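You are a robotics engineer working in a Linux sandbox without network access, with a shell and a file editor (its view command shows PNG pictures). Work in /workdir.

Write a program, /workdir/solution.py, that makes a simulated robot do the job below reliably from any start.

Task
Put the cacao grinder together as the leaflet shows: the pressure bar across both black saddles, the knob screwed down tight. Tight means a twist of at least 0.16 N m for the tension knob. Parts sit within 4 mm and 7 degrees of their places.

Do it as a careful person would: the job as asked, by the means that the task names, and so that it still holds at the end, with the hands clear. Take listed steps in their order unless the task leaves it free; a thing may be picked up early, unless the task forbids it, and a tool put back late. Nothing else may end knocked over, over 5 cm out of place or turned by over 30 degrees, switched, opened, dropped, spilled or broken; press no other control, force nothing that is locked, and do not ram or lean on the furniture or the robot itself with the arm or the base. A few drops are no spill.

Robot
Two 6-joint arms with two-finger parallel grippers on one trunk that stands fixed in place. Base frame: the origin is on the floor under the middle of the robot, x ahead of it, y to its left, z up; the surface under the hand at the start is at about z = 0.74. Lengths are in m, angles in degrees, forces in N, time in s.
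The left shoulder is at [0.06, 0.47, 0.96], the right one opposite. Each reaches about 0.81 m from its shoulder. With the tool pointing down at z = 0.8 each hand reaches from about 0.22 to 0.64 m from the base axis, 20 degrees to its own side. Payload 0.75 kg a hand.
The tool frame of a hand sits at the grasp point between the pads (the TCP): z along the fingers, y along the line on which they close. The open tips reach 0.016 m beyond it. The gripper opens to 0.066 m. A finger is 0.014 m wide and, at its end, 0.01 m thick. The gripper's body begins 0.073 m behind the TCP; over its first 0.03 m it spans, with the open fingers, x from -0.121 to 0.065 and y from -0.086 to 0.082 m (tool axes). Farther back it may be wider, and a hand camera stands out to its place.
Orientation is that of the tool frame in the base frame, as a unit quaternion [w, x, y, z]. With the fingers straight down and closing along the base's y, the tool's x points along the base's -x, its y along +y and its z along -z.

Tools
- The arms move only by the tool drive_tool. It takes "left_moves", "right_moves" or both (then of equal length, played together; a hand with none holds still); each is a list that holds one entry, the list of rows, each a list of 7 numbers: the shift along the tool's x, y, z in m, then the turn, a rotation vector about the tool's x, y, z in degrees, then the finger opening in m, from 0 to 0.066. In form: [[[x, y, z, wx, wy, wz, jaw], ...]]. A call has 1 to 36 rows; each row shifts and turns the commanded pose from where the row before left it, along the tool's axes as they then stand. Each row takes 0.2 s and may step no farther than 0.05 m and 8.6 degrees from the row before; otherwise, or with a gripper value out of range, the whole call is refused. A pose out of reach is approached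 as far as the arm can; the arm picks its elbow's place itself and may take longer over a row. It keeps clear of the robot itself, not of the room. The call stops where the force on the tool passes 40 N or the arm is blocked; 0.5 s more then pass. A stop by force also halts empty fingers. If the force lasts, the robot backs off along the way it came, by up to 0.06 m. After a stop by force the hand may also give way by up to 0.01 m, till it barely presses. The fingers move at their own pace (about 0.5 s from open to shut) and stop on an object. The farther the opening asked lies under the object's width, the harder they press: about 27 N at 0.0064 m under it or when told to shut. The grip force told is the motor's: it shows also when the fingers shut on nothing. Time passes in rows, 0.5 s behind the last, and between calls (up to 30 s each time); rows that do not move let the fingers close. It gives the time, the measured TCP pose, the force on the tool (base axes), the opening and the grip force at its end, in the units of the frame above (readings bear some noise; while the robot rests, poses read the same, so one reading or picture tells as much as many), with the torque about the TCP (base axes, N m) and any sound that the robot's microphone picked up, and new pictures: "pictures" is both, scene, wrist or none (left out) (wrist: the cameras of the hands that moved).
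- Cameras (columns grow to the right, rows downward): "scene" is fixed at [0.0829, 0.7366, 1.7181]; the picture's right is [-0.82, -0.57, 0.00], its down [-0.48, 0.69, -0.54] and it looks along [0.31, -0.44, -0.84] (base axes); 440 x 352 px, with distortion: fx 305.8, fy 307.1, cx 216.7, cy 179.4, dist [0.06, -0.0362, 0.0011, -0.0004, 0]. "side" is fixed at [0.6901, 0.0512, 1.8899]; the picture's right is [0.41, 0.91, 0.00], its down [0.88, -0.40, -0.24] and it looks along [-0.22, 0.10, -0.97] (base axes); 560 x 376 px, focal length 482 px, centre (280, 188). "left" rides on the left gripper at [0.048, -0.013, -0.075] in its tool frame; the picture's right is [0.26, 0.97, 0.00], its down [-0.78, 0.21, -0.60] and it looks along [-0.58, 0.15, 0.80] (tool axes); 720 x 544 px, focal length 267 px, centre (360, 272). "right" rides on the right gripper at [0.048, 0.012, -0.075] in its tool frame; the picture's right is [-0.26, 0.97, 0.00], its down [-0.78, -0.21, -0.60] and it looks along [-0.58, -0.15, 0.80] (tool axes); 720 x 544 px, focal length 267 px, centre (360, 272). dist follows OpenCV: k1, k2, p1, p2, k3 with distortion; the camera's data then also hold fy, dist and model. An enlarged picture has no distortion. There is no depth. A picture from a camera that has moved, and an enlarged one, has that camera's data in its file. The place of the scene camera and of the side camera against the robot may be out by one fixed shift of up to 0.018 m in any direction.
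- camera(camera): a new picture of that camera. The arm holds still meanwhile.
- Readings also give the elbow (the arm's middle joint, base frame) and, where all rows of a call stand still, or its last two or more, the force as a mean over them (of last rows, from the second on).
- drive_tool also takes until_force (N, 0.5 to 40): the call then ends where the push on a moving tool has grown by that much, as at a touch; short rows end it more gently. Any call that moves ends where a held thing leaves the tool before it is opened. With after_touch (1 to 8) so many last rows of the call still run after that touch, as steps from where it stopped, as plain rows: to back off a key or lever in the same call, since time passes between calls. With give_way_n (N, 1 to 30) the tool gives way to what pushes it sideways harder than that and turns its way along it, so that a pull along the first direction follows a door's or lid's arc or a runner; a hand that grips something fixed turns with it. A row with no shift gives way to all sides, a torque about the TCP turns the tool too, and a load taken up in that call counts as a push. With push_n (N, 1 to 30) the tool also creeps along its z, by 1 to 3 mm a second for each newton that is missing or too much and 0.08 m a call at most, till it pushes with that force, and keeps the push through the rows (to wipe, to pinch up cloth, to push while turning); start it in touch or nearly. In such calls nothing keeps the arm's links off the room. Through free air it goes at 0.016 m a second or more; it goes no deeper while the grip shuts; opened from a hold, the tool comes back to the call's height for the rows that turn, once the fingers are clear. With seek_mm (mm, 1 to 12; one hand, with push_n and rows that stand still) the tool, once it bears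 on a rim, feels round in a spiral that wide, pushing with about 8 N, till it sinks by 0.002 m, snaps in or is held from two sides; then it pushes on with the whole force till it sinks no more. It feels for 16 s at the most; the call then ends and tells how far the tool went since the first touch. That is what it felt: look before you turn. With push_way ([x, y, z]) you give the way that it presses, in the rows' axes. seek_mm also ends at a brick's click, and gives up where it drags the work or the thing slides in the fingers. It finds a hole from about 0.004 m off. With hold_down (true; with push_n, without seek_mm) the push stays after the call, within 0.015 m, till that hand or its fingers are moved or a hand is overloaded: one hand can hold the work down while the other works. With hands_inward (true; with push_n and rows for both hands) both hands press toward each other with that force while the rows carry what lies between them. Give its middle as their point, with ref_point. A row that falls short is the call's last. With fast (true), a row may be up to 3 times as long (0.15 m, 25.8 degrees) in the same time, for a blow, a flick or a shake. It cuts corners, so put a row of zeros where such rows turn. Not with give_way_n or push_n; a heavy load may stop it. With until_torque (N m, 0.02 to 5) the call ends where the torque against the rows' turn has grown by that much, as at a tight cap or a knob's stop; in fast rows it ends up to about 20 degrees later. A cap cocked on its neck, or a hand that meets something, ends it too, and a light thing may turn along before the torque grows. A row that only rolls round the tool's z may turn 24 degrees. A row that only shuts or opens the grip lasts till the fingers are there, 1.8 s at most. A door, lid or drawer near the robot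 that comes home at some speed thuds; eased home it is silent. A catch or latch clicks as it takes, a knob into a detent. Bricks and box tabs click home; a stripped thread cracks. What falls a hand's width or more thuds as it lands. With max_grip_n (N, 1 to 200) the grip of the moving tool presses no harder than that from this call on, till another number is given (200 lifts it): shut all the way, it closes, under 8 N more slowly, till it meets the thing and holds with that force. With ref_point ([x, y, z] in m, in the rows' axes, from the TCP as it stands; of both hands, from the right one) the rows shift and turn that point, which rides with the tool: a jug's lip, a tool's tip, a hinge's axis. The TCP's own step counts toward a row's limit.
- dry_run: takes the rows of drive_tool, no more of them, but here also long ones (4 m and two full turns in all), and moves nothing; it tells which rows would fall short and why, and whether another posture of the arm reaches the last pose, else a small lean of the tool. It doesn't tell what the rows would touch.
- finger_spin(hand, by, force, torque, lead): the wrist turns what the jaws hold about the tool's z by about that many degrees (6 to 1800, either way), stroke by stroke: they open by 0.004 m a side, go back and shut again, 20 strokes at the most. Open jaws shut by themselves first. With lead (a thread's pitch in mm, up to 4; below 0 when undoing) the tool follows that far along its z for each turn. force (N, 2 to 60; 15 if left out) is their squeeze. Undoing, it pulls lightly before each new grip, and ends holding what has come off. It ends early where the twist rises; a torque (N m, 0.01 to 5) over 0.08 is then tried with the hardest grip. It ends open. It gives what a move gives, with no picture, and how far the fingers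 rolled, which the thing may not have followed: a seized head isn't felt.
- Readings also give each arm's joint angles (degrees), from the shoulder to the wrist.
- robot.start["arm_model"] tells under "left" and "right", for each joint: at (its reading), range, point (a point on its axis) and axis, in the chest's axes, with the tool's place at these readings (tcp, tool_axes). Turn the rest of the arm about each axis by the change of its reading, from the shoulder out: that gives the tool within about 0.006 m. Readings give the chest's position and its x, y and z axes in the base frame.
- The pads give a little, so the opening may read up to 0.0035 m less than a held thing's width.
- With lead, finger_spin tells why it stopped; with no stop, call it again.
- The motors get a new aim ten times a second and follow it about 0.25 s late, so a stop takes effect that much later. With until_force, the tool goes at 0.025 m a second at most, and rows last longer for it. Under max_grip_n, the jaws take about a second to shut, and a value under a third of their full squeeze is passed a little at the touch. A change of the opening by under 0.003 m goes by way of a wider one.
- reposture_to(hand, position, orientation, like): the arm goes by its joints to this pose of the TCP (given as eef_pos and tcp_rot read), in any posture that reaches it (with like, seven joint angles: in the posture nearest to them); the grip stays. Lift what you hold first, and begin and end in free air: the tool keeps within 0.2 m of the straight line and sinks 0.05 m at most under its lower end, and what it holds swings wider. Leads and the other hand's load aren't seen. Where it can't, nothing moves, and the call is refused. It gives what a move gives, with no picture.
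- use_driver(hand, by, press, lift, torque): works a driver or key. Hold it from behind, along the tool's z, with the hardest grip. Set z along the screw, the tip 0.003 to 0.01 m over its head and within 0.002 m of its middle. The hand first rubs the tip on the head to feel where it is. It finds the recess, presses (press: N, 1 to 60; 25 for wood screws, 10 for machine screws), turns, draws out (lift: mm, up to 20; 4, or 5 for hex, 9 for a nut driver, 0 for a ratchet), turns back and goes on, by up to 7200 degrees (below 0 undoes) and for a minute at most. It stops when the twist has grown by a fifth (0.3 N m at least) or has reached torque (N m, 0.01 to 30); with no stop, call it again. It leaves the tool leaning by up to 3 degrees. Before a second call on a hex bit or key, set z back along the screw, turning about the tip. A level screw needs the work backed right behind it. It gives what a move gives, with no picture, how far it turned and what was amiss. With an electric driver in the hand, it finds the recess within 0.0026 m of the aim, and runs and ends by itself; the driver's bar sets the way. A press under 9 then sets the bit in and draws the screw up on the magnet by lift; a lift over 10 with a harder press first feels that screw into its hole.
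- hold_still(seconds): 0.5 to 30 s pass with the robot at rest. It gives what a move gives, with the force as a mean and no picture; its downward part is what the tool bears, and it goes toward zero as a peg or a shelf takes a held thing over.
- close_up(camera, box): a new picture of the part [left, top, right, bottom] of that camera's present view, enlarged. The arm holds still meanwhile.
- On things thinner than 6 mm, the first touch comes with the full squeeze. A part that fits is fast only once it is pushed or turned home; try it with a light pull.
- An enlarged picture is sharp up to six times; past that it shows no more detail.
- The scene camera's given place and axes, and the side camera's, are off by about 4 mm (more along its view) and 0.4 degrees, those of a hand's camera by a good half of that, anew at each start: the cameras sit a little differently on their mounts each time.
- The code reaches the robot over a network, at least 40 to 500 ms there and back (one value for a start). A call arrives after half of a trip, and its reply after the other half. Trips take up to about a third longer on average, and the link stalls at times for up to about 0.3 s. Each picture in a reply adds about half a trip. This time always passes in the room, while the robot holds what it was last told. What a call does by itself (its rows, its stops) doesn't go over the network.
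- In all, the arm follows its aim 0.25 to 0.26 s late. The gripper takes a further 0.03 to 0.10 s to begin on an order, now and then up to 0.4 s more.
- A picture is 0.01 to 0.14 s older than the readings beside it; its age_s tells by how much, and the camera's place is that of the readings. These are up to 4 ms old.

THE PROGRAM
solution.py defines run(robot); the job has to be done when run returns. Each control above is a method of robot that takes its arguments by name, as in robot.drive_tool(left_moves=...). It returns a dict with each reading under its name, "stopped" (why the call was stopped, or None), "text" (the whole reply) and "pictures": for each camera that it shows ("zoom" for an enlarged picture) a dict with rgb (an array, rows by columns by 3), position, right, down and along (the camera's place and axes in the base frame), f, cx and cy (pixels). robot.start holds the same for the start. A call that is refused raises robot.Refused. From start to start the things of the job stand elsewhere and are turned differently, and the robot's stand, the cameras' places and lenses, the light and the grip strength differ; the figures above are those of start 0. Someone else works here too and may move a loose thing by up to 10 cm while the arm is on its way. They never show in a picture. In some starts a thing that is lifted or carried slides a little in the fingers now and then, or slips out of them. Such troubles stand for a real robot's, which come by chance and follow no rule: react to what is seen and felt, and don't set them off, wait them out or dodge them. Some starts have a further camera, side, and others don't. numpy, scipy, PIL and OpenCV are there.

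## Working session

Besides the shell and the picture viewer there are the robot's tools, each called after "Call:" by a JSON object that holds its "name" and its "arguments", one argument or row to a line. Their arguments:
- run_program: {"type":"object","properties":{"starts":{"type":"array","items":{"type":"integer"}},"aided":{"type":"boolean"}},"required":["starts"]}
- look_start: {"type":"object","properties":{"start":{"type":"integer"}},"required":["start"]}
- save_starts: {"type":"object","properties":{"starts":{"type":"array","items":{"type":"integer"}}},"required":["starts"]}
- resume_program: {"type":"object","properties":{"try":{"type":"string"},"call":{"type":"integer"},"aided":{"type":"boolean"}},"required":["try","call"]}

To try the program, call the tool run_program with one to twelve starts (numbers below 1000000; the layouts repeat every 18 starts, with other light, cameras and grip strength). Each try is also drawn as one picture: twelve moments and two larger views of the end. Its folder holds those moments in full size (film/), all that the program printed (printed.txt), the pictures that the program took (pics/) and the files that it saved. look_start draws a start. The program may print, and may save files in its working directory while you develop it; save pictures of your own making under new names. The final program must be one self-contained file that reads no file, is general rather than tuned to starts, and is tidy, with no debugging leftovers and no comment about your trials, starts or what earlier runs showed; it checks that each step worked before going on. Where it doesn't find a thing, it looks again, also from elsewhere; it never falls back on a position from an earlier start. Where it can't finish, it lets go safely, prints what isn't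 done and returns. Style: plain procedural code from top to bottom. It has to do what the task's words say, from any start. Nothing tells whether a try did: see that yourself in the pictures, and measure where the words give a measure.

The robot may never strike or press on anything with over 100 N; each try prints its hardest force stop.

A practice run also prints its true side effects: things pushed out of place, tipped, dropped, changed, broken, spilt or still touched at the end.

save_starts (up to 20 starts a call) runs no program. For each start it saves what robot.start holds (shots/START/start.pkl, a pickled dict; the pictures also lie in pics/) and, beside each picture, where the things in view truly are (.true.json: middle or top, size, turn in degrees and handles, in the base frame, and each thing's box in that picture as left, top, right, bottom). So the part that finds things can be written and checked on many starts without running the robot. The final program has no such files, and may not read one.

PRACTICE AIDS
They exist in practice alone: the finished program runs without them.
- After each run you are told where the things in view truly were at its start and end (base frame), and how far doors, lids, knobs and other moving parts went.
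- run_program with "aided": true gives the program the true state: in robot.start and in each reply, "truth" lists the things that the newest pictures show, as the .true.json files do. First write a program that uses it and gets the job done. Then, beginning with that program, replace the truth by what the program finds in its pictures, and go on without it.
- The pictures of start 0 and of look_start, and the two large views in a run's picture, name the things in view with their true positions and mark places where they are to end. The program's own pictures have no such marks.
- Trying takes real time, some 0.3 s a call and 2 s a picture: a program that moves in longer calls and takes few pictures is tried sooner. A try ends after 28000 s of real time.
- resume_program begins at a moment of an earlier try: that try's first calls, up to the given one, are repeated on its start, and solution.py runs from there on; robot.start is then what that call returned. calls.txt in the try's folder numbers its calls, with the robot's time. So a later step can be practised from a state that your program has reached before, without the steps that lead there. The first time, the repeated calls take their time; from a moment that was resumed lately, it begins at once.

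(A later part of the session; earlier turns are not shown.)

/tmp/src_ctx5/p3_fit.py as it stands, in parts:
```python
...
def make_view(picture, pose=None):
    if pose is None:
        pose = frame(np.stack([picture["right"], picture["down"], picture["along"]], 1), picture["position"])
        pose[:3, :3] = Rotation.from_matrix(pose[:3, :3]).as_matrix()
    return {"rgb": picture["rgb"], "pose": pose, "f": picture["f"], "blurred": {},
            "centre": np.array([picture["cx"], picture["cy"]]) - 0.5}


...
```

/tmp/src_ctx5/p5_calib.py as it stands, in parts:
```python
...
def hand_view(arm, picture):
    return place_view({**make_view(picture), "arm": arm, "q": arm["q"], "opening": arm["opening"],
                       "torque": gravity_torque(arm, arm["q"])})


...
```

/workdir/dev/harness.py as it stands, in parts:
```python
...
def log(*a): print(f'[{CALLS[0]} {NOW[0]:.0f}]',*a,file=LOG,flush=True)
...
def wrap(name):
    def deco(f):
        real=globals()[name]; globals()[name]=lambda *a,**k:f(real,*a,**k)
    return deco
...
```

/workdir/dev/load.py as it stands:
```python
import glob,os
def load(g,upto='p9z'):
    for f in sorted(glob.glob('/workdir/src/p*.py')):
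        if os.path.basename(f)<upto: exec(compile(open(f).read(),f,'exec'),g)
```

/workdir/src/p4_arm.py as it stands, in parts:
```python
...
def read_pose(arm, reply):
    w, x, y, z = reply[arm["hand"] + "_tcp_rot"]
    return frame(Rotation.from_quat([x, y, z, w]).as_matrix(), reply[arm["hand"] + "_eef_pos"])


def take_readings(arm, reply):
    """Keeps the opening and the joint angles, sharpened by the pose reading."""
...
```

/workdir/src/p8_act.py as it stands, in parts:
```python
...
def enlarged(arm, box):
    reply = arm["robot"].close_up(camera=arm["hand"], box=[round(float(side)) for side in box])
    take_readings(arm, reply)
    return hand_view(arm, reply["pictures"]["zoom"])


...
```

```bash
cd /workdir; cat src/p4_arm.py src/p2_parts.py
```

```text
# ---------------------------------------------------------------- the arms
# An arm's "errors" are what its readings don't tell: six joint offsets, six gives under gravity, and the shift and
# turn of its foot and of its camera's mount. "eye" is the camera's nominal pose in the tool frame.

SHOULDER = np.array([0.06, 0.47, 0.96])
UPPER_ARM, FOREARM, HAND = np.array([0.05958, 0.0, 0.30005]), 0.3, 0.19977
LOWEST = np.array([-170, -100, 20, -170, 10, -172])
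HIGHEST = np.array([170, 69, 172, 170, 119, 172])
FRICTION, FRICTION_GROWTH = np.array([0.25, 0.7, 0.45, 0.25, 0.28, 0.36]), np.array([0, 0.06, 0, 0, 0, 0])
SAG, SCATTER = np.array([0, 0.18, 0.1, 0.5, 0.3, 0]), np.array([0.04, 0.1, 0.12, 0.1, 0.12, 0.1])
LOAD_SAG, SHOULDER_LIFT = np.array([0, 0.16, 0.14, 0.5, 0.25, 0.3]), 10.4
MASS_CENTRES = np.array([(0.02, 0, 0.2, 1), (0.1, 0, 0, 1), (0.25, 0, 0, 1), (0.045, 0, 0, 1), (-0.012, 0, -0.11, 1),
                         (0, 0, 0.02, 1)])
DOWN = np.diag([-1.0, 1.0, -1.0])
OPEN = 0.066
USUAL_ERRORS = np.r_[np.zeros(6), 0, -0.01, 0.1, 0.3, 0, -0.2, np.zeros(12)]
ERROR_SPREADS = np.r_[1, 1, 1, 3, 2, 2, 0.01, 0.06, 0.1, 0.3, 0.3, 0.3, [5 * MM] * 3, 0.007, 0.007, 0.001,
                      [0.4 * MM] * 3, [0.006] * 3]


def chain(side, q):
    """The frames of the six joints, each turning about its own z, y, y, x, y, x; the tool's frame comes last."""
    steps = (frame(rot(z=-side * q[0]), SHOULDER * [1, side, 1]), turn(y=q[1]), frame(rot(y=q[2] - 90), UPPER_ARM),
             turn(x=-side * q[3]), frame(rot(y=q[4]), (FOREARM, 0, 0)), turn(x=-side * q[5]),
             frame(rot(y=90), (HAND, 0, 0)))
    return list(itertools.accumulate(steps, np.matmul))


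def joint_axes(side, frames):
    return np.array([T[:3, k] * (1 if k == 1 else -side) for T, k in zip(frames, (2, 1, 1, 0, 1, 0))])


def jacobian(side, q, point):
    """How the point (m) and the tool's turn (degrees) change with each degree of each joint."""
    frames = chain(side, q)[:6]
    axes = joint_axes(side, frames)
    return np.hstack([np.radians(np.cross(axes, point - np.array(frames)[:, :3, 3])), axes]).T


def gravity_torque(arm, q):
    frames = np.array(chain(arm["side"], q))
    links, masses = np.array([1, 2, 3, 4, 6, 6]), np.array([0.8, 0.32, 0.41, 0.12, 0.62, arm["load"]])
    centres = np.einsum("mij,mj->mi", frames[links, :3], MASS_CENTRES)
    levers = centres[:, None] - frames[:6, :3, 3]
    axes = joint_axes(arm["side"], frames)
    return -9.81 * masses @ ((axes[:, 0] * levers[..., 1] - axes[:, 1] * levers[..., 0]) * (np.arange(6) <= links[:, None]))


def foot(arm):
    return nudge(arm["errors"][12:18], SHOULDER * [1, arm["side"], 1])


def tool_pose(arm, q=None, torque=None):
    """Where the tool truly is at these readings."""
    q = arm["q"] if q is None else q
    torque = gravity_torque(arm, q) if torque is None else torque
    return foot(arm) @ chain(arm["side"], q + arm["errors"][:6] + arm["errors"][6:12] * torque)[-1]


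def camera_mount(arm):
    return arm["eye"] @ nudge(arm["errors"][18:], np.zeros(3))


def solve(side, poses):
    """The true joint angles, elbow up, for each tool pose; not a number where it is out of reach."""
    R = poses[..., :3, :3]
    x, y, z = np.moveaxis(poses[..., :3, 3] - HAND * R[..., 2] - SHOULDER * [1, side, 1], -1, 0)
    heading, out, upper = np.arctan2(y, x), np.hypot(x, y), norm(UPPER_ARM)
    cosine = (upper ** 2 + out ** 2 + z ** 2 - FOREARM ** 2) / (2 * upper * np.hypot(out, z))
    rise = np.arctan2(z, out) + np.arccos(np.where(np.abs(cosine) < 1, cosine, np.nan))
    dip = -np.arctan2(z - upper * np.sin(rise), out - upper * np.cos(rise))
    along = np.stack([np.cos(heading) * np.cos(dip), np.sin(heading) * np.cos(dip), -np.sin(dip)], -1)
    across = np.stack([-np.sin(heading), np.cos(heading), 0 * heading], -1)
    M = np.stack([along, across, np.cross(along, across)], -2) @ R
    shoulder = np.arctan2(UPPER_ARM[2], UPPER_ARM[0]) - rise
    return np.degrees(np.stack([-side * heading, shoulder, dip + np.pi / 2 - shoulder,
                                -side * np.arctan2(M[..., 1, 2], -M[..., 2, 2]), np.arccos(M[..., 0, 2].clip(-1, 1)),
                                -side * np.arctan2(M[..., 0, 1], -M[..., 0, 0])], -1))


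def within_limits(q):
    bracket_at_forearm = (np.abs(q[..., 5]) > 120) & (q[..., 4] > 104)
    return ((q > LOWEST) & (q < HIGHEST)).all(-1) & ~bracket_at_forearm


def rough_joints(arm, poses):
    """The readings for each tool pose, leaving out the give."""
    return solve(arm["side"], inv(foot(arm)) @ poses) - arm["errors"][:6]


def joints_for(arm, T):
    """The readings at which the tool truly is at T, or None."""
    q = rough_joints(arm, T)
    return None if np.isnan(q).any() else q - arm["errors"][6:12] * gravity_torque(arm, q)


def read_pose(arm, reply):
    w, x, y, z = reply[arm["hand"] + "_tcp_rot"]
    return frame(Rotation.from_quat([x, y, z, w]).as_matrix(), reply[arm["hand"] + "_eef_pos"])


def take_readings(arm, reply):
    """Keeps the opening and the joint angles, sharpened by the pose reading."""
    q = np.delete(np.array(reply[arm["hand"] + "_joint angles"], float), 2)
    read, reckoned = read_pose(arm, reply), chain(arm["side"], q)[-1]
    miss = np.r_[read[:3, 3] - reckoned[:3, 3], rotvec(read @ inv(reckoned))]
    weight = np.repeat([1 / (0.1 * MM), 1 / 0.04], 3)
    slopes = np.vstack([jacobian(arm["side"], q, read[:3, 3]) * weight[:, None], np.eye(6) / 0.035])
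    arm["q"] = q + np.linalg.lstsq(slopes, np.r_[miss * weight, np.zeros(6)], rcond=None)[0]
    arm["opening"] = reply[arm["hand"] + "_gripper_width"]


def make_arm(robot, hand):
    arm = {"robot": robot, "hand": hand, "side": 1 if hand == "left" else -1, "errors": USUAL_ERRORS, "load": 0.0,
           "jaw": OPEN, "held": None, "way": np.zeros(6), "habit": np.zeros((3, 6)),
           "lens": make_view(robot.start["pictures"][hand])}
    take_readings(arm, robot.start)
    arm["eye"] = inv(read_pose(arm, robot.start)) @ arm["lens"]["pose"]
    arm["aim"], arm["command"] = arm["q"], read_pose(arm, robot.start)
    return arm


def send(arm, aims, pace=1.0, rest=0, **options):
    """Runs the motors' aim through these joint angles. Tells whether it got through without a stop."""
    poses, last = [], arm["aim"]
    for aim in aims:
        count = 1
        while True:
            steps = [chain(arm["side"], q)[-1] for q in np.linspace(last, aim, count + 1)]
            longest = max(max(np.array(gap(a, b)) / [0.045, 8.0]) for a, b in zip(steps, steps[1:])) / pace
            if longest <= 1:
                break
            count = max(count + 1, int(count * longest))
        poses, last = poses + steps[1:], aim
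    poses += [poses[-1] if poses else arm["command"]] * rest
    moves = [inv(a) @ b for a, b in zip([arm["command"]] + poses, poses)]
    rows = [[float(x) for x in (*move[:3, 3], *rotvec(move), arm["jaw"])] for move in moves]
    arm["aim"], arm["command"] = last, poses[-1]
    for first in range(0, len(rows), 36):
        arm["reply"] = arm["robot"].drive_tool(**{arm["hand"] + "_moves": [rows[first:first + 36]]}, **options)
        take_readings(arm, arm["reply"])
        if arm["reply"]["stopped"]:
            arm["stop"] = arm["reply"]["stopped"]
            sync(arm, arm["q"])
            return False
    return True


def sync(arm, q):
    """Goes to these joint angles by an absolute order, after which the robot's commanded pose is known exactly."""
    T = chain(arm["side"], q + lead(arm, q, 0))[-1]
    x, y, z, w = Rotation.from_matrix(T[:3, :3]).as_quat().tolist()
    try:
        arm["reply"] = arm["robot"].reposture_to(hand=arm["hand"], position=T[:3, 3].tolist(), orientation=[w, x, y, z],
                                                 like=np.insert(q, 2, 0).tolist())
        take_readings(arm, arm["reply"])
        arm["aim"], arm["command"] = q + lead(arm, q, 0), T
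    except arm["robot"].Refused:
        arm["aim"], arm["command"] = arm["q"], chain(arm["side"], arm["q"])[-1]
    arm["way"] = np.zeros(6)


def lead(arm, q, way):
    """How far the motors' aim must lie from q for each joint to get there, moving this way (0: at rest)."""
    torque = gravity_torque(arm, q)
    sag = SAG * torque + (LOAD_SAG * (torque - gravity_torque({**arm, "load": 0.0}, q)) if arm["load"] > 0.05 else 0)
    habit = arm["habit"][1] + np.where(way > 0, way * arm["habit"][2], -way * arm["habit"][0])
    return way * (FRICTION + FRICTION_GROWTH * np.abs(torque)) - sag + habit


def overloaded(arm, q):
    """Whether the shoulder can only hold or lower the arm here, but not raise it."""
    return gravity_torque(arm, q)[1] > SHOULDER_LIFT


def learn(arm, before):
    """Improves the lead by how far the joints that have just moved freely came to rest from their aim."""
    moved = (arm["q"] - before) * arm["way"] > 0.2
    surprise = np.clip(arm["aim"] - arm["q"] - lead(arm, arm["q"], arm["way"]), -0.6, 0.6) * moved
    arm["habit"] = arm["habit"] + surprise * np.array([0.3 * (arm["way"] < 0), [0.3] * 6, 0.3 * (arm["way"] > 0)])


def follow(arm, path, pace=1.0, rest=0, free=True, **options):
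    """Moves the joints through these readings, leading each by its friction."""
    aims, before, last = [], arm["q"], arm["q"]
    for q in path:
        arm["way"] = np.where(np.abs(q - last) > 0.05, np.sign(q - last), 0)
        aims.append(q + lead(arm, q, arm["way"]))
        before, last = last, q
    through = send(arm, aims, pace, rest, **options)
    if through and free:
        learn(arm, before)
    return through


def offset(arm, T, point):
    """The shift of this point of the tool, and the turn, that would take the tool to T."""
    now = tool_pose(arm)
    return np.r_[carry(T, point) - carry(now, point), rotvec(T @ inv(now))]


def correct(arm, miss, point, tolerance):
    """Makes up for the miss in one go, with the joints that do it most surely; the others stay stuck in their friction."""
    slopes = jacobian(arm["side"], arm["q"], carry(tool_pose(arm), point)) / tolerance[:, None]
    best, heavy = (np.inf, np.zeros(6)), overloaded(arm, arm["q"])
    for used in itertools.product((0, 1), repeat=6):
        step = np.linalg.solve((slopes * used).T @ (slopes * used) + np.eye(6), (slopes * used).T @ (miss / tolerance))
        turning_back = np.sign(step) != arm["way"]
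        scatter = used * SCATTER * (1 + 0.7 * turning_back)
        cost = norm(miss / tolerance - slopes @ step) ** 2 + norm(slopes * scatter) ** 2
        if any(used) and not (heavy and step[1] < 0) and cost < best[0]:
            best = cost, step
    step = best[1]
    way = np.sign(step.round(6))
    fresh = arm["q"] + step + lead(arm, arm["q"], way * 0.9)
    aim = np.where((way == arm["way"]) & (way != 0), arm["aim"] + step, fresh)
    arm["way"] = way
    return send(arm, np.linspace(arm["aim"], aim, 3)[1:])


def settle(arm, T, point, within=0.5 * MM, height=1.5 * MM, tries=6, yaw=0.7):
    """Corrects by the readings until this point of the tool is where T puts it. Gives the distance left."""
    tolerance = np.array([within, within, height, 1.0, 1.0, yaw]) * 0.5
    for _ in range(tries):
        if norm(offset(arm, T, point) / tolerance) < 2.2 or not correct(arm, offset(arm, T, point), point, tolerance):
            break
    return norm(offset(arm, T, point)[:2])


# ---------------------------------------------------------------- the parts and the hand
# In the grinder's frame x runs along the runners' axles, the front looks along -y and z = 0 is its foot.

def square(half, z0, z1, bevel=0.0):
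    return block((-half, half), (-half, half), (z0, z1), bevel)


def base_shape():
    angle = np.radians(np.arange(0, 360, 9))
    outline = np.stack([np.cos(angle), np.sin(angle)], 1)
    outline /= norm(outline, 3.7, axis=1, keepdims=True)
    body = hull([(*point * half, z) for half, z in ((99.9, 4.7), (98.3, 45), (96.8, 60.2), (89, 67.5))
                 for point in outline], smooth=True)
    return model(body, rod(72, 67.5, 72), *SHAFT["solids"])


def cradle_shape():
    solids = [pierced(block((-22.75, 22.75), (-12.9, 12.9), (40.6, 59), 0.35), square(7.46, 40.6, 59))]
    for s in (1, -1):
        solids.append(pierced(block((-7.9, 7.9), (s * 12.9, s * 86), (47, 58.9), 0.35),
                              block((-2.95, 2.95), (s * 43.86, s * 81.55), (47, 58.9))))
        for xs in ((s * 23.6, s * 32.45), (s * 68.9, s * 77.6)):
            foot = ((33.94, 0), (33.94, 8.75), (16.97, 15.8))
            prong = ((4.54, 15.8), (16.97, 15.8), (11.95, 41), (6.38, 41), (4.54, 37.8))
            solids.append(hull([(x, k * y, z) for x in xs for k in (1, -1) for y, z in foot], 0.35))
            solids += [hull([(x, k * y, z) for x in xs for y, z in prong], 0.35) for k in (1, -1)]
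        solids += [block((s * 32.45, s * 68.9), (k * 28.4, k * 33.94), (0, 8.4), 0.35) for k in (1, -1)]
    return model(*solids)


def finger(side, opening, grown=0.0):
    """The two solids of a finger in the tool frame, the opening in mm."""
    layers = (((-1.6, 8.4), (0, 1.8), 16.4 + grown), ((-19.9, 18.4), (5.2, 25.4), -34.6), ((-26, 30), (6, 29), -47),
              ((-28, 30), (7, 29), -57), ((-23, 21), (8, 29), -73))
    return [hull([(x + i * grown, side * (opening / 2 + y + j * grown), z) for xs, ys, z in part
                  for i, x in zip((-1, 1), xs) for j, y in zip((-1, 1), ys)]) for part in (layers[:2], layers[1:])]


SHAFT = model(rod(8.8, 72, 122.8), square(5.9, 122.8, 164.5), square(4.4, 164.5, 166.5), rod(3.85, 166.5, 206.3),
              rod(2.95, 206.3, 208))
SHAPES = {
    "base": base_shape(),
    "drum": model(pierced(rod(95, 0, 71.6), rod(93.3, 0, 71.6)), pierced(rod(93.3, 0, 13.2), rod(9.3, 0, 13.2)),
                  pierced(rod(15.75, 13.2, 48.8), rod(9.3, 13.2, 48.8)), pierced(rod(15.15, 48.8, 50), rod(9.3, 48.8, 50))),
    "ring": model(pierced(rod(16, 0, 8), rod(9, 1, 7), rod(9.9, 0, 8))),
    "cradle": cradle_shape(),
    "runner": model(rod(26, -16.3, 16.3, 2), rod(4, -26.5, 26.5, 0.8)),
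    "saddle": model(block((-26.6, 26.6), (-7.9, 7.9), (26.5, 38), 0.8),
                    *[block((s * 18.65, s * 26.65), (-4, 4), (0, 26.5), 0.6) for s in (1, -1)]),
    "scraper": model(block((-21, 21), (-6.8, 6.8), (62.1, 78), 1.2), block((-18.2, 18.2), (-2, 2), (0, 62.1), 0.5)),
    "bar": model(pierced(hull([(x, k * y, z) for x in (-68, 68) for k in (1, -1) for y, z in ((10.25, 0), (11, 0.75), (11, 9.25), (10.25, 10))]),
                         square(6.3, 1.3, 8.7), square(7.6, 0, 10))),
    "seat": model(pierced(rod(13, 0, 8), rod(4.4, 0.8, 7.2), rod(5.2, 0, 8))),
    "spring": model(pierced(rod(9.2, 0, 20, 1), rod(6.8, 0, 20))),
    "knob": model(star(17.8, 1.75, 5, 12.5, 25, 1.7), rod(9.9, 0, 12.5)),
    "board": model(block((-420, 420), (-180, 180), (-14, 0), 1.5)),
    "holder": model(block((-25, 25), (-38.5, 38.5), (0, 40))),
    "rest": model(block((-70, 70), (-24, 24), (0, 9))),
}
HAND_BODY = [block((-30, 20), (-84, 82), (-103, -74)), block((40, 64), (-24, 24), (-92, -68)),
             block((-119, -78), (-23, 23), (-130, -95)), block((-78, -30), (-18, 18), (-125, -103)),
             block((-42, 28), (-30, 30), (-230, -103))]
```

```bash
cd /workdir; cat dev/harness.py dev/probe_knob.py
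```

```text
"""Dev harness: logging, checkpoints. exec'd into solution's globals after src."""
import pickle,os,time,sys
np.set_printoptions(precision=2,suppress=True,linewidth=200)
LOG=open('log.txt','w'); CALLS=[0]; NOW=[0.0]; PIC=[0]; LAST={}
def log(*a): print(f'[{CALLS[0]} {NOW[0]:.0f}]',*a,file=LOG,flush=True)
class Proxy:
    def __init__(s,r): s._r=r; s.start=r.start; s.Refused=r.Refused
    def __getattr__(s,n):
        f=getattr(s._r,n)
        def g(**k):
            CALLS[0]+=1; r=f(**k); NOW[0]=r.get('t',NOW[0])
            if r.get('truth'): LAST['truth']=r['truth']
            if r.get('stopped'): log('STOPPED',n,r['stopped'])
            t=r.get('text','')
            for line in t.split('\n'):
                if 'sound' in line or 'heard' in line or 'microphone' in line: log('SOUND',line)
            return r
        return g
def d6(T,p=None):
    p=np.zeros(3) if p is None else p
    return f'{((carry(T,p)-p)*1000).round(1)} {rotvec(T).round(1)}'
def overlay(tag,views,scenes,blockers=()):
    for v in views:
        im=v['rgb'].copy()
        for scene,col in scenes:
            P,_,_,_=seen_edges(v,scene,list(blockers)+v.get('blockers',[]),500)
            for u in project(v,P): cv2.circle(im,(int(u[0]*16),int(u[1]*16)),12,col,-1,cv2.LINE_AA,4)
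        os.makedirs('ov',exist_ok=True); PIC[0]+=1; cv2.imwrite(f'ov/{CALLS[0]:03d}_{PIC[0]}_{tag}.jpg',im[...,::-1],[1,88])
def wrap(name):
    def deco(f):
        real=globals()[name]; globals()[name]=lambda *a,**k:f(real,*a,**k)
    return deco
def strip(t): return {k:v for k,v in t.items() if k not in('top',) and (k!='shape' or t['name']=='leaflet')}
def dump_case(tag,views,things,**more):
    os.makedirs('cases',exist_ok=True)
    V=[{'jpg':cv2.imencode('.png',v['rgb'])[1],**{k:v[k] for k in('pose','f','centre','tool','opening','q','torque')},'hand':v['arm']['hand']} for v in views]
    pickle.dump((V,[strip(t) for t in things],more),open(f'cases/{CALLS[0]:03d}_{tag}.pkl','wb'))
@wrap('refit')
def _(real,thing,views,things,prior,reach):
    pose,share=real(thing,views,things,prior,reach)
    log('  refit',thing['name'],d6(pose@inv(thing['pose']),middle(thing)),round(share,2)); return pose,share
@wrap('fit_lying')
def _(real,*a):
    r=real(*a); LAST['share']=r[0]; return r
@wrap('check_lying')
def _(real,thing,views,things):
    dump_case('lying_'+thing['name'],views,things,index=[t is thing for t in things].index(True))
    T=thing['pose']; r=real(thing,views,things)
    if r is not None: log('  lying',thing['name'],d6(r@inv(T),middle(thing)),'vs flat',d6(r@inv(thing['pose']),middle(thing)),round(LAST['share'],2))
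    overlay('lying_'+thing['name'],views,[([(thing['shape'],T if r is None else r)],(255,0,255))],placed(all_but(things,thing))); return r
@wrap('check_hold')
def _(real,arm,views,things):
    h=arm['hold']; dump_case('hold_'+arm['held']['name'],views,things,hold=h,index=[t is arm['held'] for t in things].index(True))
    r=real(arm,views,things); log('  hold change (tool axes)',d6(arm['hold']@inv(h),PAD),r)
    overlay('hold_'+arm['held']['name'],views,[(placed([arm['held']]),(255,0,255))]); return r
@wrap('check_carrier')
def _(real,carrier,views,things):
    T=carrier['pose']; dump_case('carrier',views,things); r=real(carrier,views,things); log('  carrier',carrier['name'],d6(carrier['pose']@inv(T),T[:3,3]+0.15*UP*(carrier['name']=='base')),r)
    overlay('carrier',views,[(placed([carrier]+[t for t in things if t.get('seated') and t is not carrier]),(0,255,255))],placed(all_but(things))); return r
@wrap('settle')
def _(real,arm,T,point,*a,**k):
    e=lambda:((carry(tool_pose(arm),point)-carry(T,point))*1000).round(1)
    e0,c=e(),CALLS[0]; r=real(arm,T,point,*a,**k); log('  settle',e0,'->',e(),rotvec(tool_pose(arm)@inv(T)).round(1),CALLS[0]-c); return r
@wrap('move_vertically')
def _(real,arm,T,*a,**k):
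    r=real(arm,T,*a,**k); log('   vert z',round(T[2,3]*1000,1),((carry(tool_pose(arm),PAD)-carry(T,PAD))*1000).round(1),'F',arm['reply'][arm['hand']+'_wrist_force'],'w',round(arm['opening']*1000,1),'lag',(arm['aim']-arm['q']).round(1)); return r
@wrap('set_jaw')
def _(real,arm,o):
    r=real(arm,o); log('  jaw',round(o*1000,1),round(arm['opening']*1000,1),arm['reply'][arm['hand']+'_gripper_force']); return r
@wrap('travel')
def _(real,arm,things,T):
    r=real(arm,things,T); log('  travel',arm['hand'],r,d6(tool_pose(arm)@inv(T),T[:3,3]),'q',arm['q'].round()); return r
@wrap('lower')
def _(real,arm,target,point):
    r=real(arm,target,point); log('  lower',(-offset(arm,above(arm,target,0),point)*[1e3,1e3,1e3,1,1,1]).round(1),'F',arm['reply'][arm['hand']+'_wrist_force']); LAST['lower']=target,point; return r
@wrap('feel_in')
def _(real,arm):
    r=real(arm); target,point=LAST['lower']; log('  felt',(-offset(arm,above(arm,target,0),point)*[1e3,1e3,1e3,1,1,1]).round(1),'w',round(arm['opening']*1000,1)); return r
def checkpoint(arms,things,**more):
    os.makedirs('cp',exist_ok=True)
    A=[{k:v for k,v in a.items() if k not in('robot','reply','held')} for a in arms]
    pickle.dump((A,[strip(t) for t in things],more,CALLS[0]),open(f'cp/{CALLS[0]}.pkl','wb')); log('CHECKPOINT',CALLS[0],more)
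def restore(robot,path):
    A,things,more,CALLS[0]=pickle.load(open(path,'rb'))
    for t in things: t.setdefault('shape',SHAPES.get(t['name']))
    for a in A: a.update(robot=robot,held=None)
    return A,things,more
def preloaded(robot):
    s=int(os.getcwd().split('start')[-1]); E,P=pickle.load(open(f'/workdir/dev/cal/{s}.pkl','rb')); X=pickle.load(open(f'/workdir/dev/cal/pre{s}.pkl','rb'))
    arms=[make_arm(robot,h) for h in('left','right')]
    for a in arms: a.update(X[0][a['hand']]); sync(a,ready_joints(a))
    things=X[1]
    for t in things: t.setdefault('shape',SHAPES.get(t['name']))
    return arms,things
def tilt(T): return round(np.degrees(np.arccos(min(1,-T[2,2]))))*(1 if T[2,0]>0 else -1)

def true_near(thing):
    L=[t for t in LAST.get('truth',[]) if t['name'].split()[-1]==thing['name']]
    return min(([round(c*1000) for c in t['centre']]+[t.get('tilt'),t.get('yaw')] for t in L),key=lambda c:norm(np.array(c[:3])/1000-middle(thing)),default=None)
@wrap('carry_out')
def _(real,p,arms,things):
    x=p['thing']; log('PLAN',x['name'],p['arm']['hand'],round(p['cost'],1),'final' if p['final'] else 'relay','tilt',tilt(p['from']@p['grip']),tilt(p['to']@p['grip']),'w',round(p['width']*1000),'from',(middle(x)*1000).round(),'to',(carry(p['to'],x['shape']['middle'])*1000).round(),'cpu',round(time.process_time()))
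    r=real(p,arms,things); log('DONE' if r is None else 'TROUBLE',x['name'],r or '','seated' if x.get('seated') else '',true_near(x) or ''); return r
@wrap('pick_up')
def _(real,p,things):
    r=real(p,things); log(' pick',r); return r
@wrap('bring_over')
def _(real,p,things):
    r=real(p,things); log(' over',r); return r
@wrap('lay_down')
def _(real,*a):
    log('LAY DOWN'); return real(*a)
@wrap('is_seated')
def _(real,p,things):
    x=p['thing']; r=real(p,things); v=LAST['view']; dump_case('seated_'+x['name'],[v],things,index=[t is x for t in things].index(True)); overlay('seated_'+x['name'],[v],[(placed([x]),(255,0,255))],placed(all_but(things,x))); return r
@wrap('enlarged')
def _(real,*a):
    LAST['view']=real(*a); return LAST['view']
@wrap('look_at')
def _(real,arms,things,point,radius,earlier=()):
    r=real(arms,things,point,radius,earlier); log('  look_at',(point*1000).round(),round(radius*1000),len(r))
    if r: dump_case('look',r,things,point=point,radius=radius,tone=[(a['grey'],a['vivid']) for a in arms])
    return r
@wrap('inspect')
def _(real,arms,things,spot,names):
    n=len(things); real(arms,things,spot,names); log('INSPECT',(spot*1000).round(),names,'->',[(t['name'],(middle(t)*1000).round(),round(t['share'],2)) for t in things[n:]])
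@wrap('find_parts')
def _(real,wide,views,things):
    n=len(things); real(wide,views,things); log('FOUND',[f"{t['name'][:4]} {(middle(t)[:2]*1000).round().astype(int)} {t.get('share',0):.2f}" for t in things[n:]],'missing',missing(things))
@wrap('find_big_again')
def _(real,arms,things,thing):
    T=thing['pose']; r=real(arms,things,thing); log('BIG AGAIN',thing['name'],r,d6(thing['pose']@inv(T),T[:3,3])); return r
@wrap('pull_base')
def _(real,arms,things,tool,way):
    log('PULL',way*1000,tilt(tool)); f=globals()['follow']
    def spy(arm,path,pace=1,*a,**k):
        r=f(arm,path,pace,*a,**k)
        if pace==0.1: log('  pulled',r,d6(tool_pose(arm)@inv(tool),tool[:3,3]),arm['reply']['left_wrist_force'])
        return r
    globals()['follow']=spy; real(arms,things,tool,way); globals()['follow']=f
@wrap('survey')
def _(real,arms):
    w,s=real(arms); os.makedirs('cases',exist_ok=True)
    pickle.dump(([{'jpg':cv2.imencode('.jpg',v['rgb'],[1,97])[1],**{k:v[k] for k in('f','centre','opening','q','torque')},'hand':v['arm']['hand']} for v in w+s],{a['hand']:a['eye'] for a in arms}),open(f'cases/{CALLS[0]:03d}_survey.pkl','wb')); log('SURVEY'); return w,s
import sys; sys.path.insert(0,'/workdir/dev')
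from load import load; load(globals()); exec(open('/workdir/dev/harness.py').read())
def about(knob,angle): return knob@turn(z=angle)@inv(knob)
def turning_range(arm,room,knob,tool):
    angles=np.arange(-360,361,6); poses=np.array([about(knob,a)@tool for a in angles]); q=rough_joints(arm,poses)
    good=(strain(q)<2.5)&(clearance_at(room,poses,hand_points(60))>=5); good[60]=True
    jump=np.r_[False,np.abs(np.diff(q,axis=0)).max(1)>15]
    lo=hi=60
    while lo>0 and good[lo-1] and not jump[lo]: lo-=1
    while hi<120 and good[hi+1] and not jump[hi+1]: hi+=1
    return angles[lo],angles[hi]
def stroke(arm,knob,tool,a,b,sink=0,pace=1,**o):
    n=int(abs(b-a)/7)+2
    return follow(arm,[joints_for(arm,shift(z=-sink*u)@about(knob,a+(b-a)*u)@tool) for u in np.linspace(0,1,n)],pace,free=False,**o)
def T_(n): return [(t['centre'],t['yaw'],{k:v for k,v in t.items() if k not in('name','centre','yaw','size','box')}) for t in LAST.get('truth',[]) if n in t['name']]
def run(robot):
    robot=Proxy(robot); arms,things,more=restore(robot,'/workdir/runs/025_start13/cp/350.pkl')
    name='knob'; thing=named(things,name)[0]
    for attempt in range(4):
        goals,base=seats(name,things); p=plan_move(arms,things,thing,goals)
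        log('PLAN',name,p['arm']['hand'],round(p['cost'],1),'final',p['final'],'tilt',tilt(p['from']@p['grip']),tilt(p['to']@p['grip']))
        r=pick_up(p,things); log('pick',r)
        if r: continue
        if p['final']: break
        log(put_down(p,things))
    arm=p['arm']; room=make_room(things,[thing]); target=p['to']
    lo,hi=turning_range(arm,room,target,target@inv(arm['hold'])); log('range',lo,hi); target=target@turn(z=hi); span=hi-lo
    travel(arm,things,shift(z=0.018)@target@inv(arm['hold'])); thing['pose']=tool_pose(arm)@arm['hold']
    views=[take_picture(arm,np.vstack([corners_of(thing),corners_of(thing)-0.03*UP]))]; check_hold(arm,views,things)
    on=inv(base['pose'])@target; check_carrier(base,views+[take_picture(arm)],things); target=base['pose']@on
    point=carry(arm['hold'],np.zeros(3)); arm['outward']=np.zeros(3)
    move_vertically(arm,above(arm,target,6*MM),0.15); settle(arm,above(arm,target,6*MM),point,0.5*MM,2*MM,5,8)
    tool=above(arm,target,0)
    for h in(3,1,-1,-3):
        move_vertically(arm,shift(z=h*MM)@tool,0.1,free=False)
    log('T',T_('knob'))
    checkpoint(arms,things,step=13,hold=arm['hold'],target=target,span=span,tool=tool)
    span=span//72*72
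    for k in range(14):
        z=tool_pose(arm)[2,3]-tool[2,3]; t=shift(z=z-(2 if k<2 else 0)*MM)@tool
        ok=stroke(arm,target,t,0,-span,1.25*MM*span/360,until_torque=0.25)
        log('stroke',k,ok,round((tool_pose(arm)[2,3]-tool[2,3])*1000,1),arm['reply']['left_torque'],arm['reply']['left_wrist_force'],round(arm['opening']*1000,1))
        set_jaw(arm,0.056); t=shift(z=tool_pose(arm)[2,3]-tool[2,3])@tool
        stroke(arm,target,t,-span if ok else rotvec(tool_pose(arm)@inv(tool))[2]%360-360,0,rest=2)
        thing['pose']=shift(z=t[2,3]-tool[2,3])@target; pose,share=refit(thing,[take_picture(arm,corners_of(thing))],things,spread(2,(3,3,20)),3*MM)
        log('T',T_('knob'),'seen',d6(inv(base['pose'])@pose))
        if not ok: break
        set_jaw(arm,0)
    move_vertically(arm,shift(z=0.04)@tool)
```

Call:
{"name": "run_program", "arguments": {
  "starts": [12,2],
  "aided": true
}}

```text
start 12: the program crashed; ended at 7 s after 4 calls; force stops 0; side effects: none; picture: runs/028_start12/film.png
truly, at the start (base frame, m): grinder base middle [0.511, 0.306, 0.858], turned -91.0 degrees; grinder drum middle [0.598, 0.547, 0.79], turned 2.0 degrees; thrust ring middle [0.36, 0.3, 0.758], turned 151.0 degrees; runner cradle middle [0.543, 0.107, 0.783], turned 94.0 degrees; stone runner middle [0.324, 0.471, 0.78], turned -136.0 degrees; runner saddle middle [0.344, 0.192, 0.773], turned 40.0 degrees; drum scraper middle [0.3, 0.047, 0.759], turned 176.0 degrees; spring seat middle [0.393, 0.492, 0.758], turned 139.0 degrees; stone runner middle [0.401, 0.696, 0.78], turned -154.0 degrees; runner saddle middle [0.411, 0.033, 0.773], turned -91.0 degrees; drum scraper middle [0.566, -0.163, 0.745], turned -37.0 degrees; spring seat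 middle [0.395, 0.116, 0.758], turned 1.0 degrees; pressure bar middle [0.351, 0.039, 0.759], turned -91.0 degrees; pressure spring middle [0.322, 0.715, 0.764], turned 88.0 degrees; tension knob middle [0.419, -0.067, 0.766], turned -27.0 degrees; scraper holder middle [0.549, -0.055, 0.774], turned -91.0 degrees
truly, at the end (base frame, m): grinder base middle [0.511, 0.306, 0.858], turned -91.0 degrees; grinder drum middle [0.598, 0.547, 0.79], turned 2.0 degrees; thrust ring middle [0.36, 0.3, 0.758], turned 151.0 degrees; runner cradle middle [0.543, 0.107, 0.783], turned 94.0 degrees; stone runner middle [0.324, 0.471, 0.78], turned -136.0 degrees; runner saddle middle [0.344, 0.192, 0.773], turned 40.0 degrees; drum scraper middle [0.3, 0.047, 0.759], turned 176.0 degrees; spring seat middle [0.393, 0.492, 0.758], turned 139.0 degrees; stone runner middle [0.401, 0.696, 0.78], turned -154.0 degrees; runner saddle middle [0.411, 0.033, 0.773], turned -91.0 degrees; drum scraper middle [0.566, -0.163, 0.745], turned -37.0 degrees; spring seat middle [0.395, 0.116, 0.758], turned 1.0 degrees; pressure bar middle [0.351, 0.039, 0.759], turned -91.0 degrees; pressure spring middle [0.322, 0.715, 0.764], turned 88.0 degrees; tension knob middle [0.419, -0.067, 0.766], turned -27.0 degrees; runner rest middle [0.363, 0.609, 0.759], turned -91.0 degrees
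Traceback (most recent call last):
  File "solution.py", line 8, in run
    arms=[make_arm(robot,h) for h in('left','right')]; things=first_look(arms)
                                                              ~~~~~~~~~~^^^^^^
  File "/workdir/src/p9_main.py", line 34, in first_look
    wide, sharp = survey(arms)
                  ~~~~~~^^^^^^
  File "<string>", line 31, in <lambda>
  File "<string>", line 143, in _
  File "/workdir/src/p9_main.py", line 24, in survey
    wide.append(take_picture(arm))
                ~~~~~~~~~~~~^^^^^
  File "/workdir/src/p8_act.py", line 116, in take_picture
    return enlarged(arm, box)
  File "<string>", line 31, in <lambda>
  File "<string>", line 118, in _
  File "/workdir/src/p8_act.py", line 103, in enlarged
    take_readings(arm, reply)
    ~~~~~~~~~~~~~^^^^^^^^^^^^
  File "/workdir/src/p4_arm.py", line 106, in take_readings
    q = np.delete(np.array(reply[arm["hand"] + "_joint angles"], float), 2)
                           ~~~~~^^^^^^^^^^^^^^^^^^^^^^^^^^^^^^^
KeyError: 'left_joint angles'

start 2: the program crashed; ended at 6 s after 4 calls; force stops 0; side effects: none; picture: runs/028_start2/film.png
truly, at the start (base frame, m): grinder base middle [0.515, 0.215, 0.858], turned -90.0 degrees; grinder drum middle [0.577, 0.451, 0.79], turned 99.0 degrees; thrust ring middle [0.413, 0.427, 0.758], turned 177.0 degrees; runner cradle middle [0.551, 0.0, 0.783], turned -90.0 degrees; stone runner middle [0.367, 0.607, 0.78], turned -154.0 degrees; runner saddle middle [0.301, 0.027, 0.766], turned 177.0 degrees; drum scraper middle [0.44, -0.189, 0.759], turned -129.0 degrees; spring seat middle [0.399, 0.378, 0.758], turned 81.0 degrees; stone runner middle [0.318, 0.418, 0.78], turned -22.0 degrees; runner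 saddle middle [0.632, -0.209, 0.766], turned 146.0 degrees; drum scraper middle [0.466, -0.107, 0.759], turned -36.0 degrees; spring seat middle [0.384, 0.245, 0.758], turned 42.0 degrees; pressure bar middle [0.36, -0.074, 0.759], turned -115.0 degrees; pressure spring middle [0.442, 0.482, 0.764], turned 35.0 degrees; tension knob middle [0.395, 0.033, 0.766], turned -110.0 degrees; scraper holder middle [0.561, -0.145, 0.774], turned -90.0 degrees
truly, at the end (base frame, m): grinder base middle [0.515, 0.215, 0.858], turned -90.0 degrees; grinder drum middle [0.577, 0.451, 0.79], turned 99.0 degrees; thrust ring middle [0.413, 0.427, 0.758], turned 177.0 degrees; runner cradle middle [0.551, 0.0, 0.783], turned -90.0 degrees; stone runner middle [0.367, 0.607, 0.78], turned -154.0 degrees; runner saddle middle [0.301, 0.027, 0.766], turned 177.0 degrees; drum scraper middle [0.44, -0.189, 0.759], turned -129.0 degrees; spring seat middle [0.399, 0.378, 0.758], turned 81.0 degrees; stone runner middle [0.318, 0.418, 0.78], turned -22.0 degrees; runner saddle middle [0.632, -0.209, 0.766], turned 146.0 degrees; drum scraper middle [0.466, -0.107, 0.759], turned -36.0 degrees; spring seat middle [0.384, 0.245, 0.758], turned 42.0 degrees; pressure bar middle [0.36, -0.074, 0.759], turned -115.0 degrees; pressure spring middle [0.442, 0.482, 0.764], turned 35.0 degrees; tension knob middle [0.395, 0.033, 0.766], turned -110.0 degrees; runner rest middle [0.36, 0.515, 0.759], turned -90.0 degrees
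Traceback (most recent call last):
  File "solution.py", line 8, in run
    arms=[make_arm(robot,h) for h in('left','right')]; things=first_look(arms)
                                                              ~~~~~~~~~~^^^^^^
  File "/workdir/src/p9_main.py", line 34, in first_look
    wide, sharp = survey(arms)
                  ~~~~~~^^^^^^
  File "<string>", line 31, in <lambda>
  File "<string>", line 143, in _
  File "/workdir/src/p9_main.py", line 24, in survey
    wide.append(take_picture(arm))
                ~~~~~~~~~~~~^^^^^
  File "/workdir/src/p8_act.py", line 116, in take_picture
    return enlarged(arm, box)
  File "<string>", line 31, in <lambda>
  File "<string>", line 118, in _
  File "/workdir/src/p8_act.py", line 103, in enlarged
    take_readings(arm, reply)
    ~~~~~~~~~~~~~^^^^^^^^^^^^
  File "/workdir/src/p4_arm.py", line 106, in take_readings
    q = np.delete(np.array(reply[arm["hand"] + "_joint angles"], float), 2)
                           ~~~~~^^^^^^^^^^^^^^^^^^^^^^^^^^^^^^^
KeyError: 'left_joint angles'
```

```bash
cd /workdir; grep -n "def hand_view" -A14 src/p5_calib.py; grep -n "close_up" -B6 -A6 /tmp/src_ctx5/*.py | head -60; cat runs/028_start2/calls.txt; ls runs/028_start2/pics; cat runs/028_start2/pics/*zoom.json | head -40
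```

```text
22:def hand_view(arm, picture):
23-    return place_view({**make_view(picture), "arm": arm, "q": arm["q"], "opening": arm["opening"],
24-                       "torque": gravity_torque(arm, arm["q"])})
25-
26-
27-def find_fingers(arm, views):
28-    """Corrects the camera's place in the hand by where the dark fingers stand in these pictures of one zoom."""
29-    shape = fingers(round(views[0]["opening"] / MM, 1), 0.0)
30-    tips = {**shape, "edges": shape["edges"][shape["edges"][:, 2] > -0.03]}
31-    bright = {**views[0], "rgb": np.sort([view["rgb"] for view in views], axis=0)[-2], "pose": arm["eye"],
32-              "blockers": [], "blurred": {}}
33-    start = slide_search(bright, [(tips, np.eye(4))], 6 * MM)[0][1]
34-    motion, share, _ = fit([bright], [(tips, np.eye(4))], spread(4, 0.1), 3 * MM, start=start, pivot=np.zeros(3))
35-    if share > 0.5:
36-        arm["eye"] = shift(*-motion[:3, 3]) @ arm["eye"]
/tmp/src_ctx5/p8_act.py-102-    box = np.r_[0, 0, size]
/tmp/src_ctx5/p8_act.py-103-    if points is not None:
/tmp/src_ctx5/p8_act.py-104-        pixels = project({**arm["lens"], "pose": tool_pose(arm) @ camera_mount(arm)}, points).clip(0, size)
/tmp/src_ctx5/p8_act.py-105-        half = size / 2 * np.clip(((np.ptp(pixels, axis=0) + 40) / size).max(), 1 / 6, 1)
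/tmp/src_ctx5/p8_act.py-106-        centre = np.clip((pixels.min(0) + pixels.max(0)) / 2, half, size - half)
/tmp/src_ctx5/p8_act.py-107-        box = np.r_[centre - half, centre + half]
/tmp/src_ctx5/p8_act.py:108:    return hand_view(arm, arm["robot"].close_up(camera=arm["hand"], box=box.round().astype(int).tolist())["pictures"]["zoom"])
/tmp/src_ctx5/p8_act.py-109-
/tmp/src_ctx5/p8_act.py-110-
/tmp/src_ctx5/p8_act.py-111-def corners_of(thing):
/tmp/src_ctx5/p8_act.py-112-    return carry(thing["pose"], thing["shape"]["corners"])
/tmp/src_ctx5/p8_act.py-113-
/tmp/src_ctx5/p8_act.py-114-
1 2.0 s reposture_to
2 3.9 s reposture_to
3 5.3 s drive_tool
4 5.5 s close_up
000_left.json
000_left.png
000_right.json
000_right.png
000_scene.json
000_scene.png
000_side.json
000_side.png
005_zoom.json
005_zoom.png
{"position": [0.2812, 0.4466, 1.1226], "right": [-0.2592, 0.9659, 0.0003], "down": [0.7762, 0.208, 0.5952], "along": [0.5749, 0.1545, -0.8036], "f": 266.9, "cx": 360.0, "cy": 272.0, "age_s": 0.029}
```

```bash
cd /workdir; python - <<'E'
import re
p='src/p8_act.py'; s=open(p).read()
s=s.replace("""    take_readings(arm, reply)
    return hand_view(arm, reply["pictures"]["zoom"])""","""    return hand_view(arm, reply["pictures"]["zoom"])""")
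open(p,'w').write(s)
p='dev/harness.py'; s=open(p).read()
s+='''
@wrap('hand_view')
def _(real,arm,picture):
    a=make_view(picture)['pose']; b=read_pose(arm,arm['reply'])@arm.setdefault('eye0',arm['eye']); d,g=gap(a,b)
    if d>0.0004 or g>0.15: log('  PICTURE MOVED',round(d*1000,2),round(g,2))
    return real(arm,picture)
'''
open(p,'w').write(s)
E
```

```text
(no output)
```

Call:
{"name": "run_program", "arguments": {
  "starts": [12,2],
  "aided": true
}}

```text
start 12: the program ran to its end; ended at 1010 s after 469 calls; force stops 0; side effects: none; picture: runs/029_start12/film.png
truly, at the start (base frame, m): grinder base middle [0.511, 0.306, 0.858], turned -91.0 degrees; grinder drum middle [0.598, 0.547, 0.79], turned 2.0 degrees; thrust ring middle [0.36, 0.3, 0.758], turned 151.0 degrees; runner cradle middle [0.543, 0.107, 0.783], turned 94.0 degrees; stone runner middle [0.324, 0.471, 0.78], turned -136.0 degrees; runner saddle middle [0.344, 0.192, 0.773], turned 40.0 degrees; drum scraper middle [0.3, 0.047, 0.759], turned 176.0 degrees; spring seat middle [0.393, 0.492, 0.758], turned 139.0 degrees; stone runner middle [0.401, 0.696, 0.78], turned -154.0 degrees; runner saddle middle [0.411, 0.033, 0.773], turned -91.0 degrees; drum scraper middle [0.566, -0.163, 0.745], turned -37.0 degrees; spring seat middle [0.395, 0.116, 0.758], turned 1.0 degrees; pressure bar middle [0.351, 0.039, 0.759], turned -91.0 degrees; pressure spring middle [0.322, 0.715, 0.764], turned 88.0 degrees; tension knob middle [0.419, -0.067, 0.766], turned -27.0 degrees; scraper holder middle [0.549, -0.055, 0.774], turned -91.0 degrees
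truly, at the end (base frame, m): grinder base middle [0.512, 0.306, 0.858], turned -91.0 degrees; grinder drum middle [0.513, 0.305, 0.864], turned -90.0 degrees; thrust ring middle [0.513, 0.306, 0.882], turned -135.0 degrees; runner cradle middle [0.512, 0.306, 0.874], turned 90.0 degrees; stone runner middle [0.512, 0.254, 0.866], turned 89.0 degrees; runner saddle middle [0.511, 0.255, 0.889], turned -91.0 degrees; drum scraper middle [0.575, 0.305, 0.881], turned 0.0 degrees; spring seat middle [0.512, 0.305, 0.95], turned -148.0 degrees; stone runner middle [0.513, 0.356, 0.866], turned 90.0 degrees; runner saddle middle [0.512, 0.356, 0.889], turned 89.0 degrees; drum scraper middle [0.45, 0.306, 0.881], turned 0.0 degrees; spring seat middle [0.512, 0.305, 0.922], turned -32.0 degrees; pressure bar middle [0.512, 0.305, 0.913], turned -93.0 degrees; pressure spring middle [0.511, 0.306, 0.936], turned 96.0 degrees; tension knob middle [0.419, -0.067, 0.766], turned -27.0 degrees; green cutting board middle [0.472, 0.306, 0.747], turned -91.0 degrees

start 2: the program ran to its end; ended at 883 s after 505 calls; force stops 0; side effects: none; picture: runs/029_start2/film.png
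truly, at the start (base frame, m): grinder base middle [0.515, 0.215, 0.858], turned -90.0 degrees; grinder drum middle [0.577, 0.451, 0.79], turned 99.0 degrees; thrust ring middle [0.413, 0.427, 0.758], turned 177.0 degrees; runner cradle middle [0.551, 0.0, 0.783], turned -90.0 degrees; stone runner middle [0.367, 0.607, 0.78], turned -154.0 degrees; runner saddle middle [0.301, 0.027, 0.766], turned 177.0 degrees; drum scraper middle [0.44, -0.189, 0.759], turned -129.0 degrees; spring seat middle [0.399, 0.378, 0.758], turned 81.0 degrees; stone runner middle [0.318, 0.418, 0.78], turned -22.0 degrees; runner saddle middle [0.632, -0.209, 0.766], turned 146.0 degrees; drum scraper middle [0.466, -0.107, 0.759], turned -36.0 degrees; spring seat middle [0.384, 0.245, 0.758], turned 42.0 degrees; pressure bar middle [0.36, -0.074, 0.759], turned -115.0 degrees; pressure spring middle [0.442, 0.482, 0.764], turned 35.0 degrees; tension knob middle [0.395, 0.033, 0.766], turned -110.0 degrees; scraper holder middle [0.561, -0.145, 0.774], turned -90.0 degrees
truly, at the end (base frame, m): grinder base middle [0.515, 0.215, 0.858], turned -90.0 degrees; grinder drum middle [0.516, 0.214, 0.864], turned 32.0 degrees; thrust ring middle [0.516, 0.214, 0.882], turned 152.0 degrees; runner cradle middle [0.516, 0.215, 0.874], turned -90.0 degrees; stone runner middle [0.516, 0.163, 0.866], turned -90.0 degrees; runner saddle middle [0.515, 0.164, 0.889], turned -90.0 degrees; drum scraper middle [0.453, 0.215, 0.881], turned 0.0 degrees; spring seat middle [0.516, 0.214, 0.922], turned 148.0 degrees; stone runner middle [0.516, 0.266, 0.866], turned 91.0 degrees; runner saddle middle [0.516, 0.265, 0.889], turned -90.0 degrees; drum scraper middle [0.579, 0.215, 0.881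], turned 0.0 degrees; spring seat middle [0.515, 0.214, 0.95], turned 61.0 degrees; pressure bar middle [0.516, 0.215, 0.913], turned -92.0 degrees; pressure spring middle [0.516, 0.214, 0.936], turned 151.0 degrees; tension knob middle [0.395, 0.033, 0.766], turned -110.0 degrees; green cutting board middle [0.476, 0.215, 0.747], turned -90.0 degrees
```

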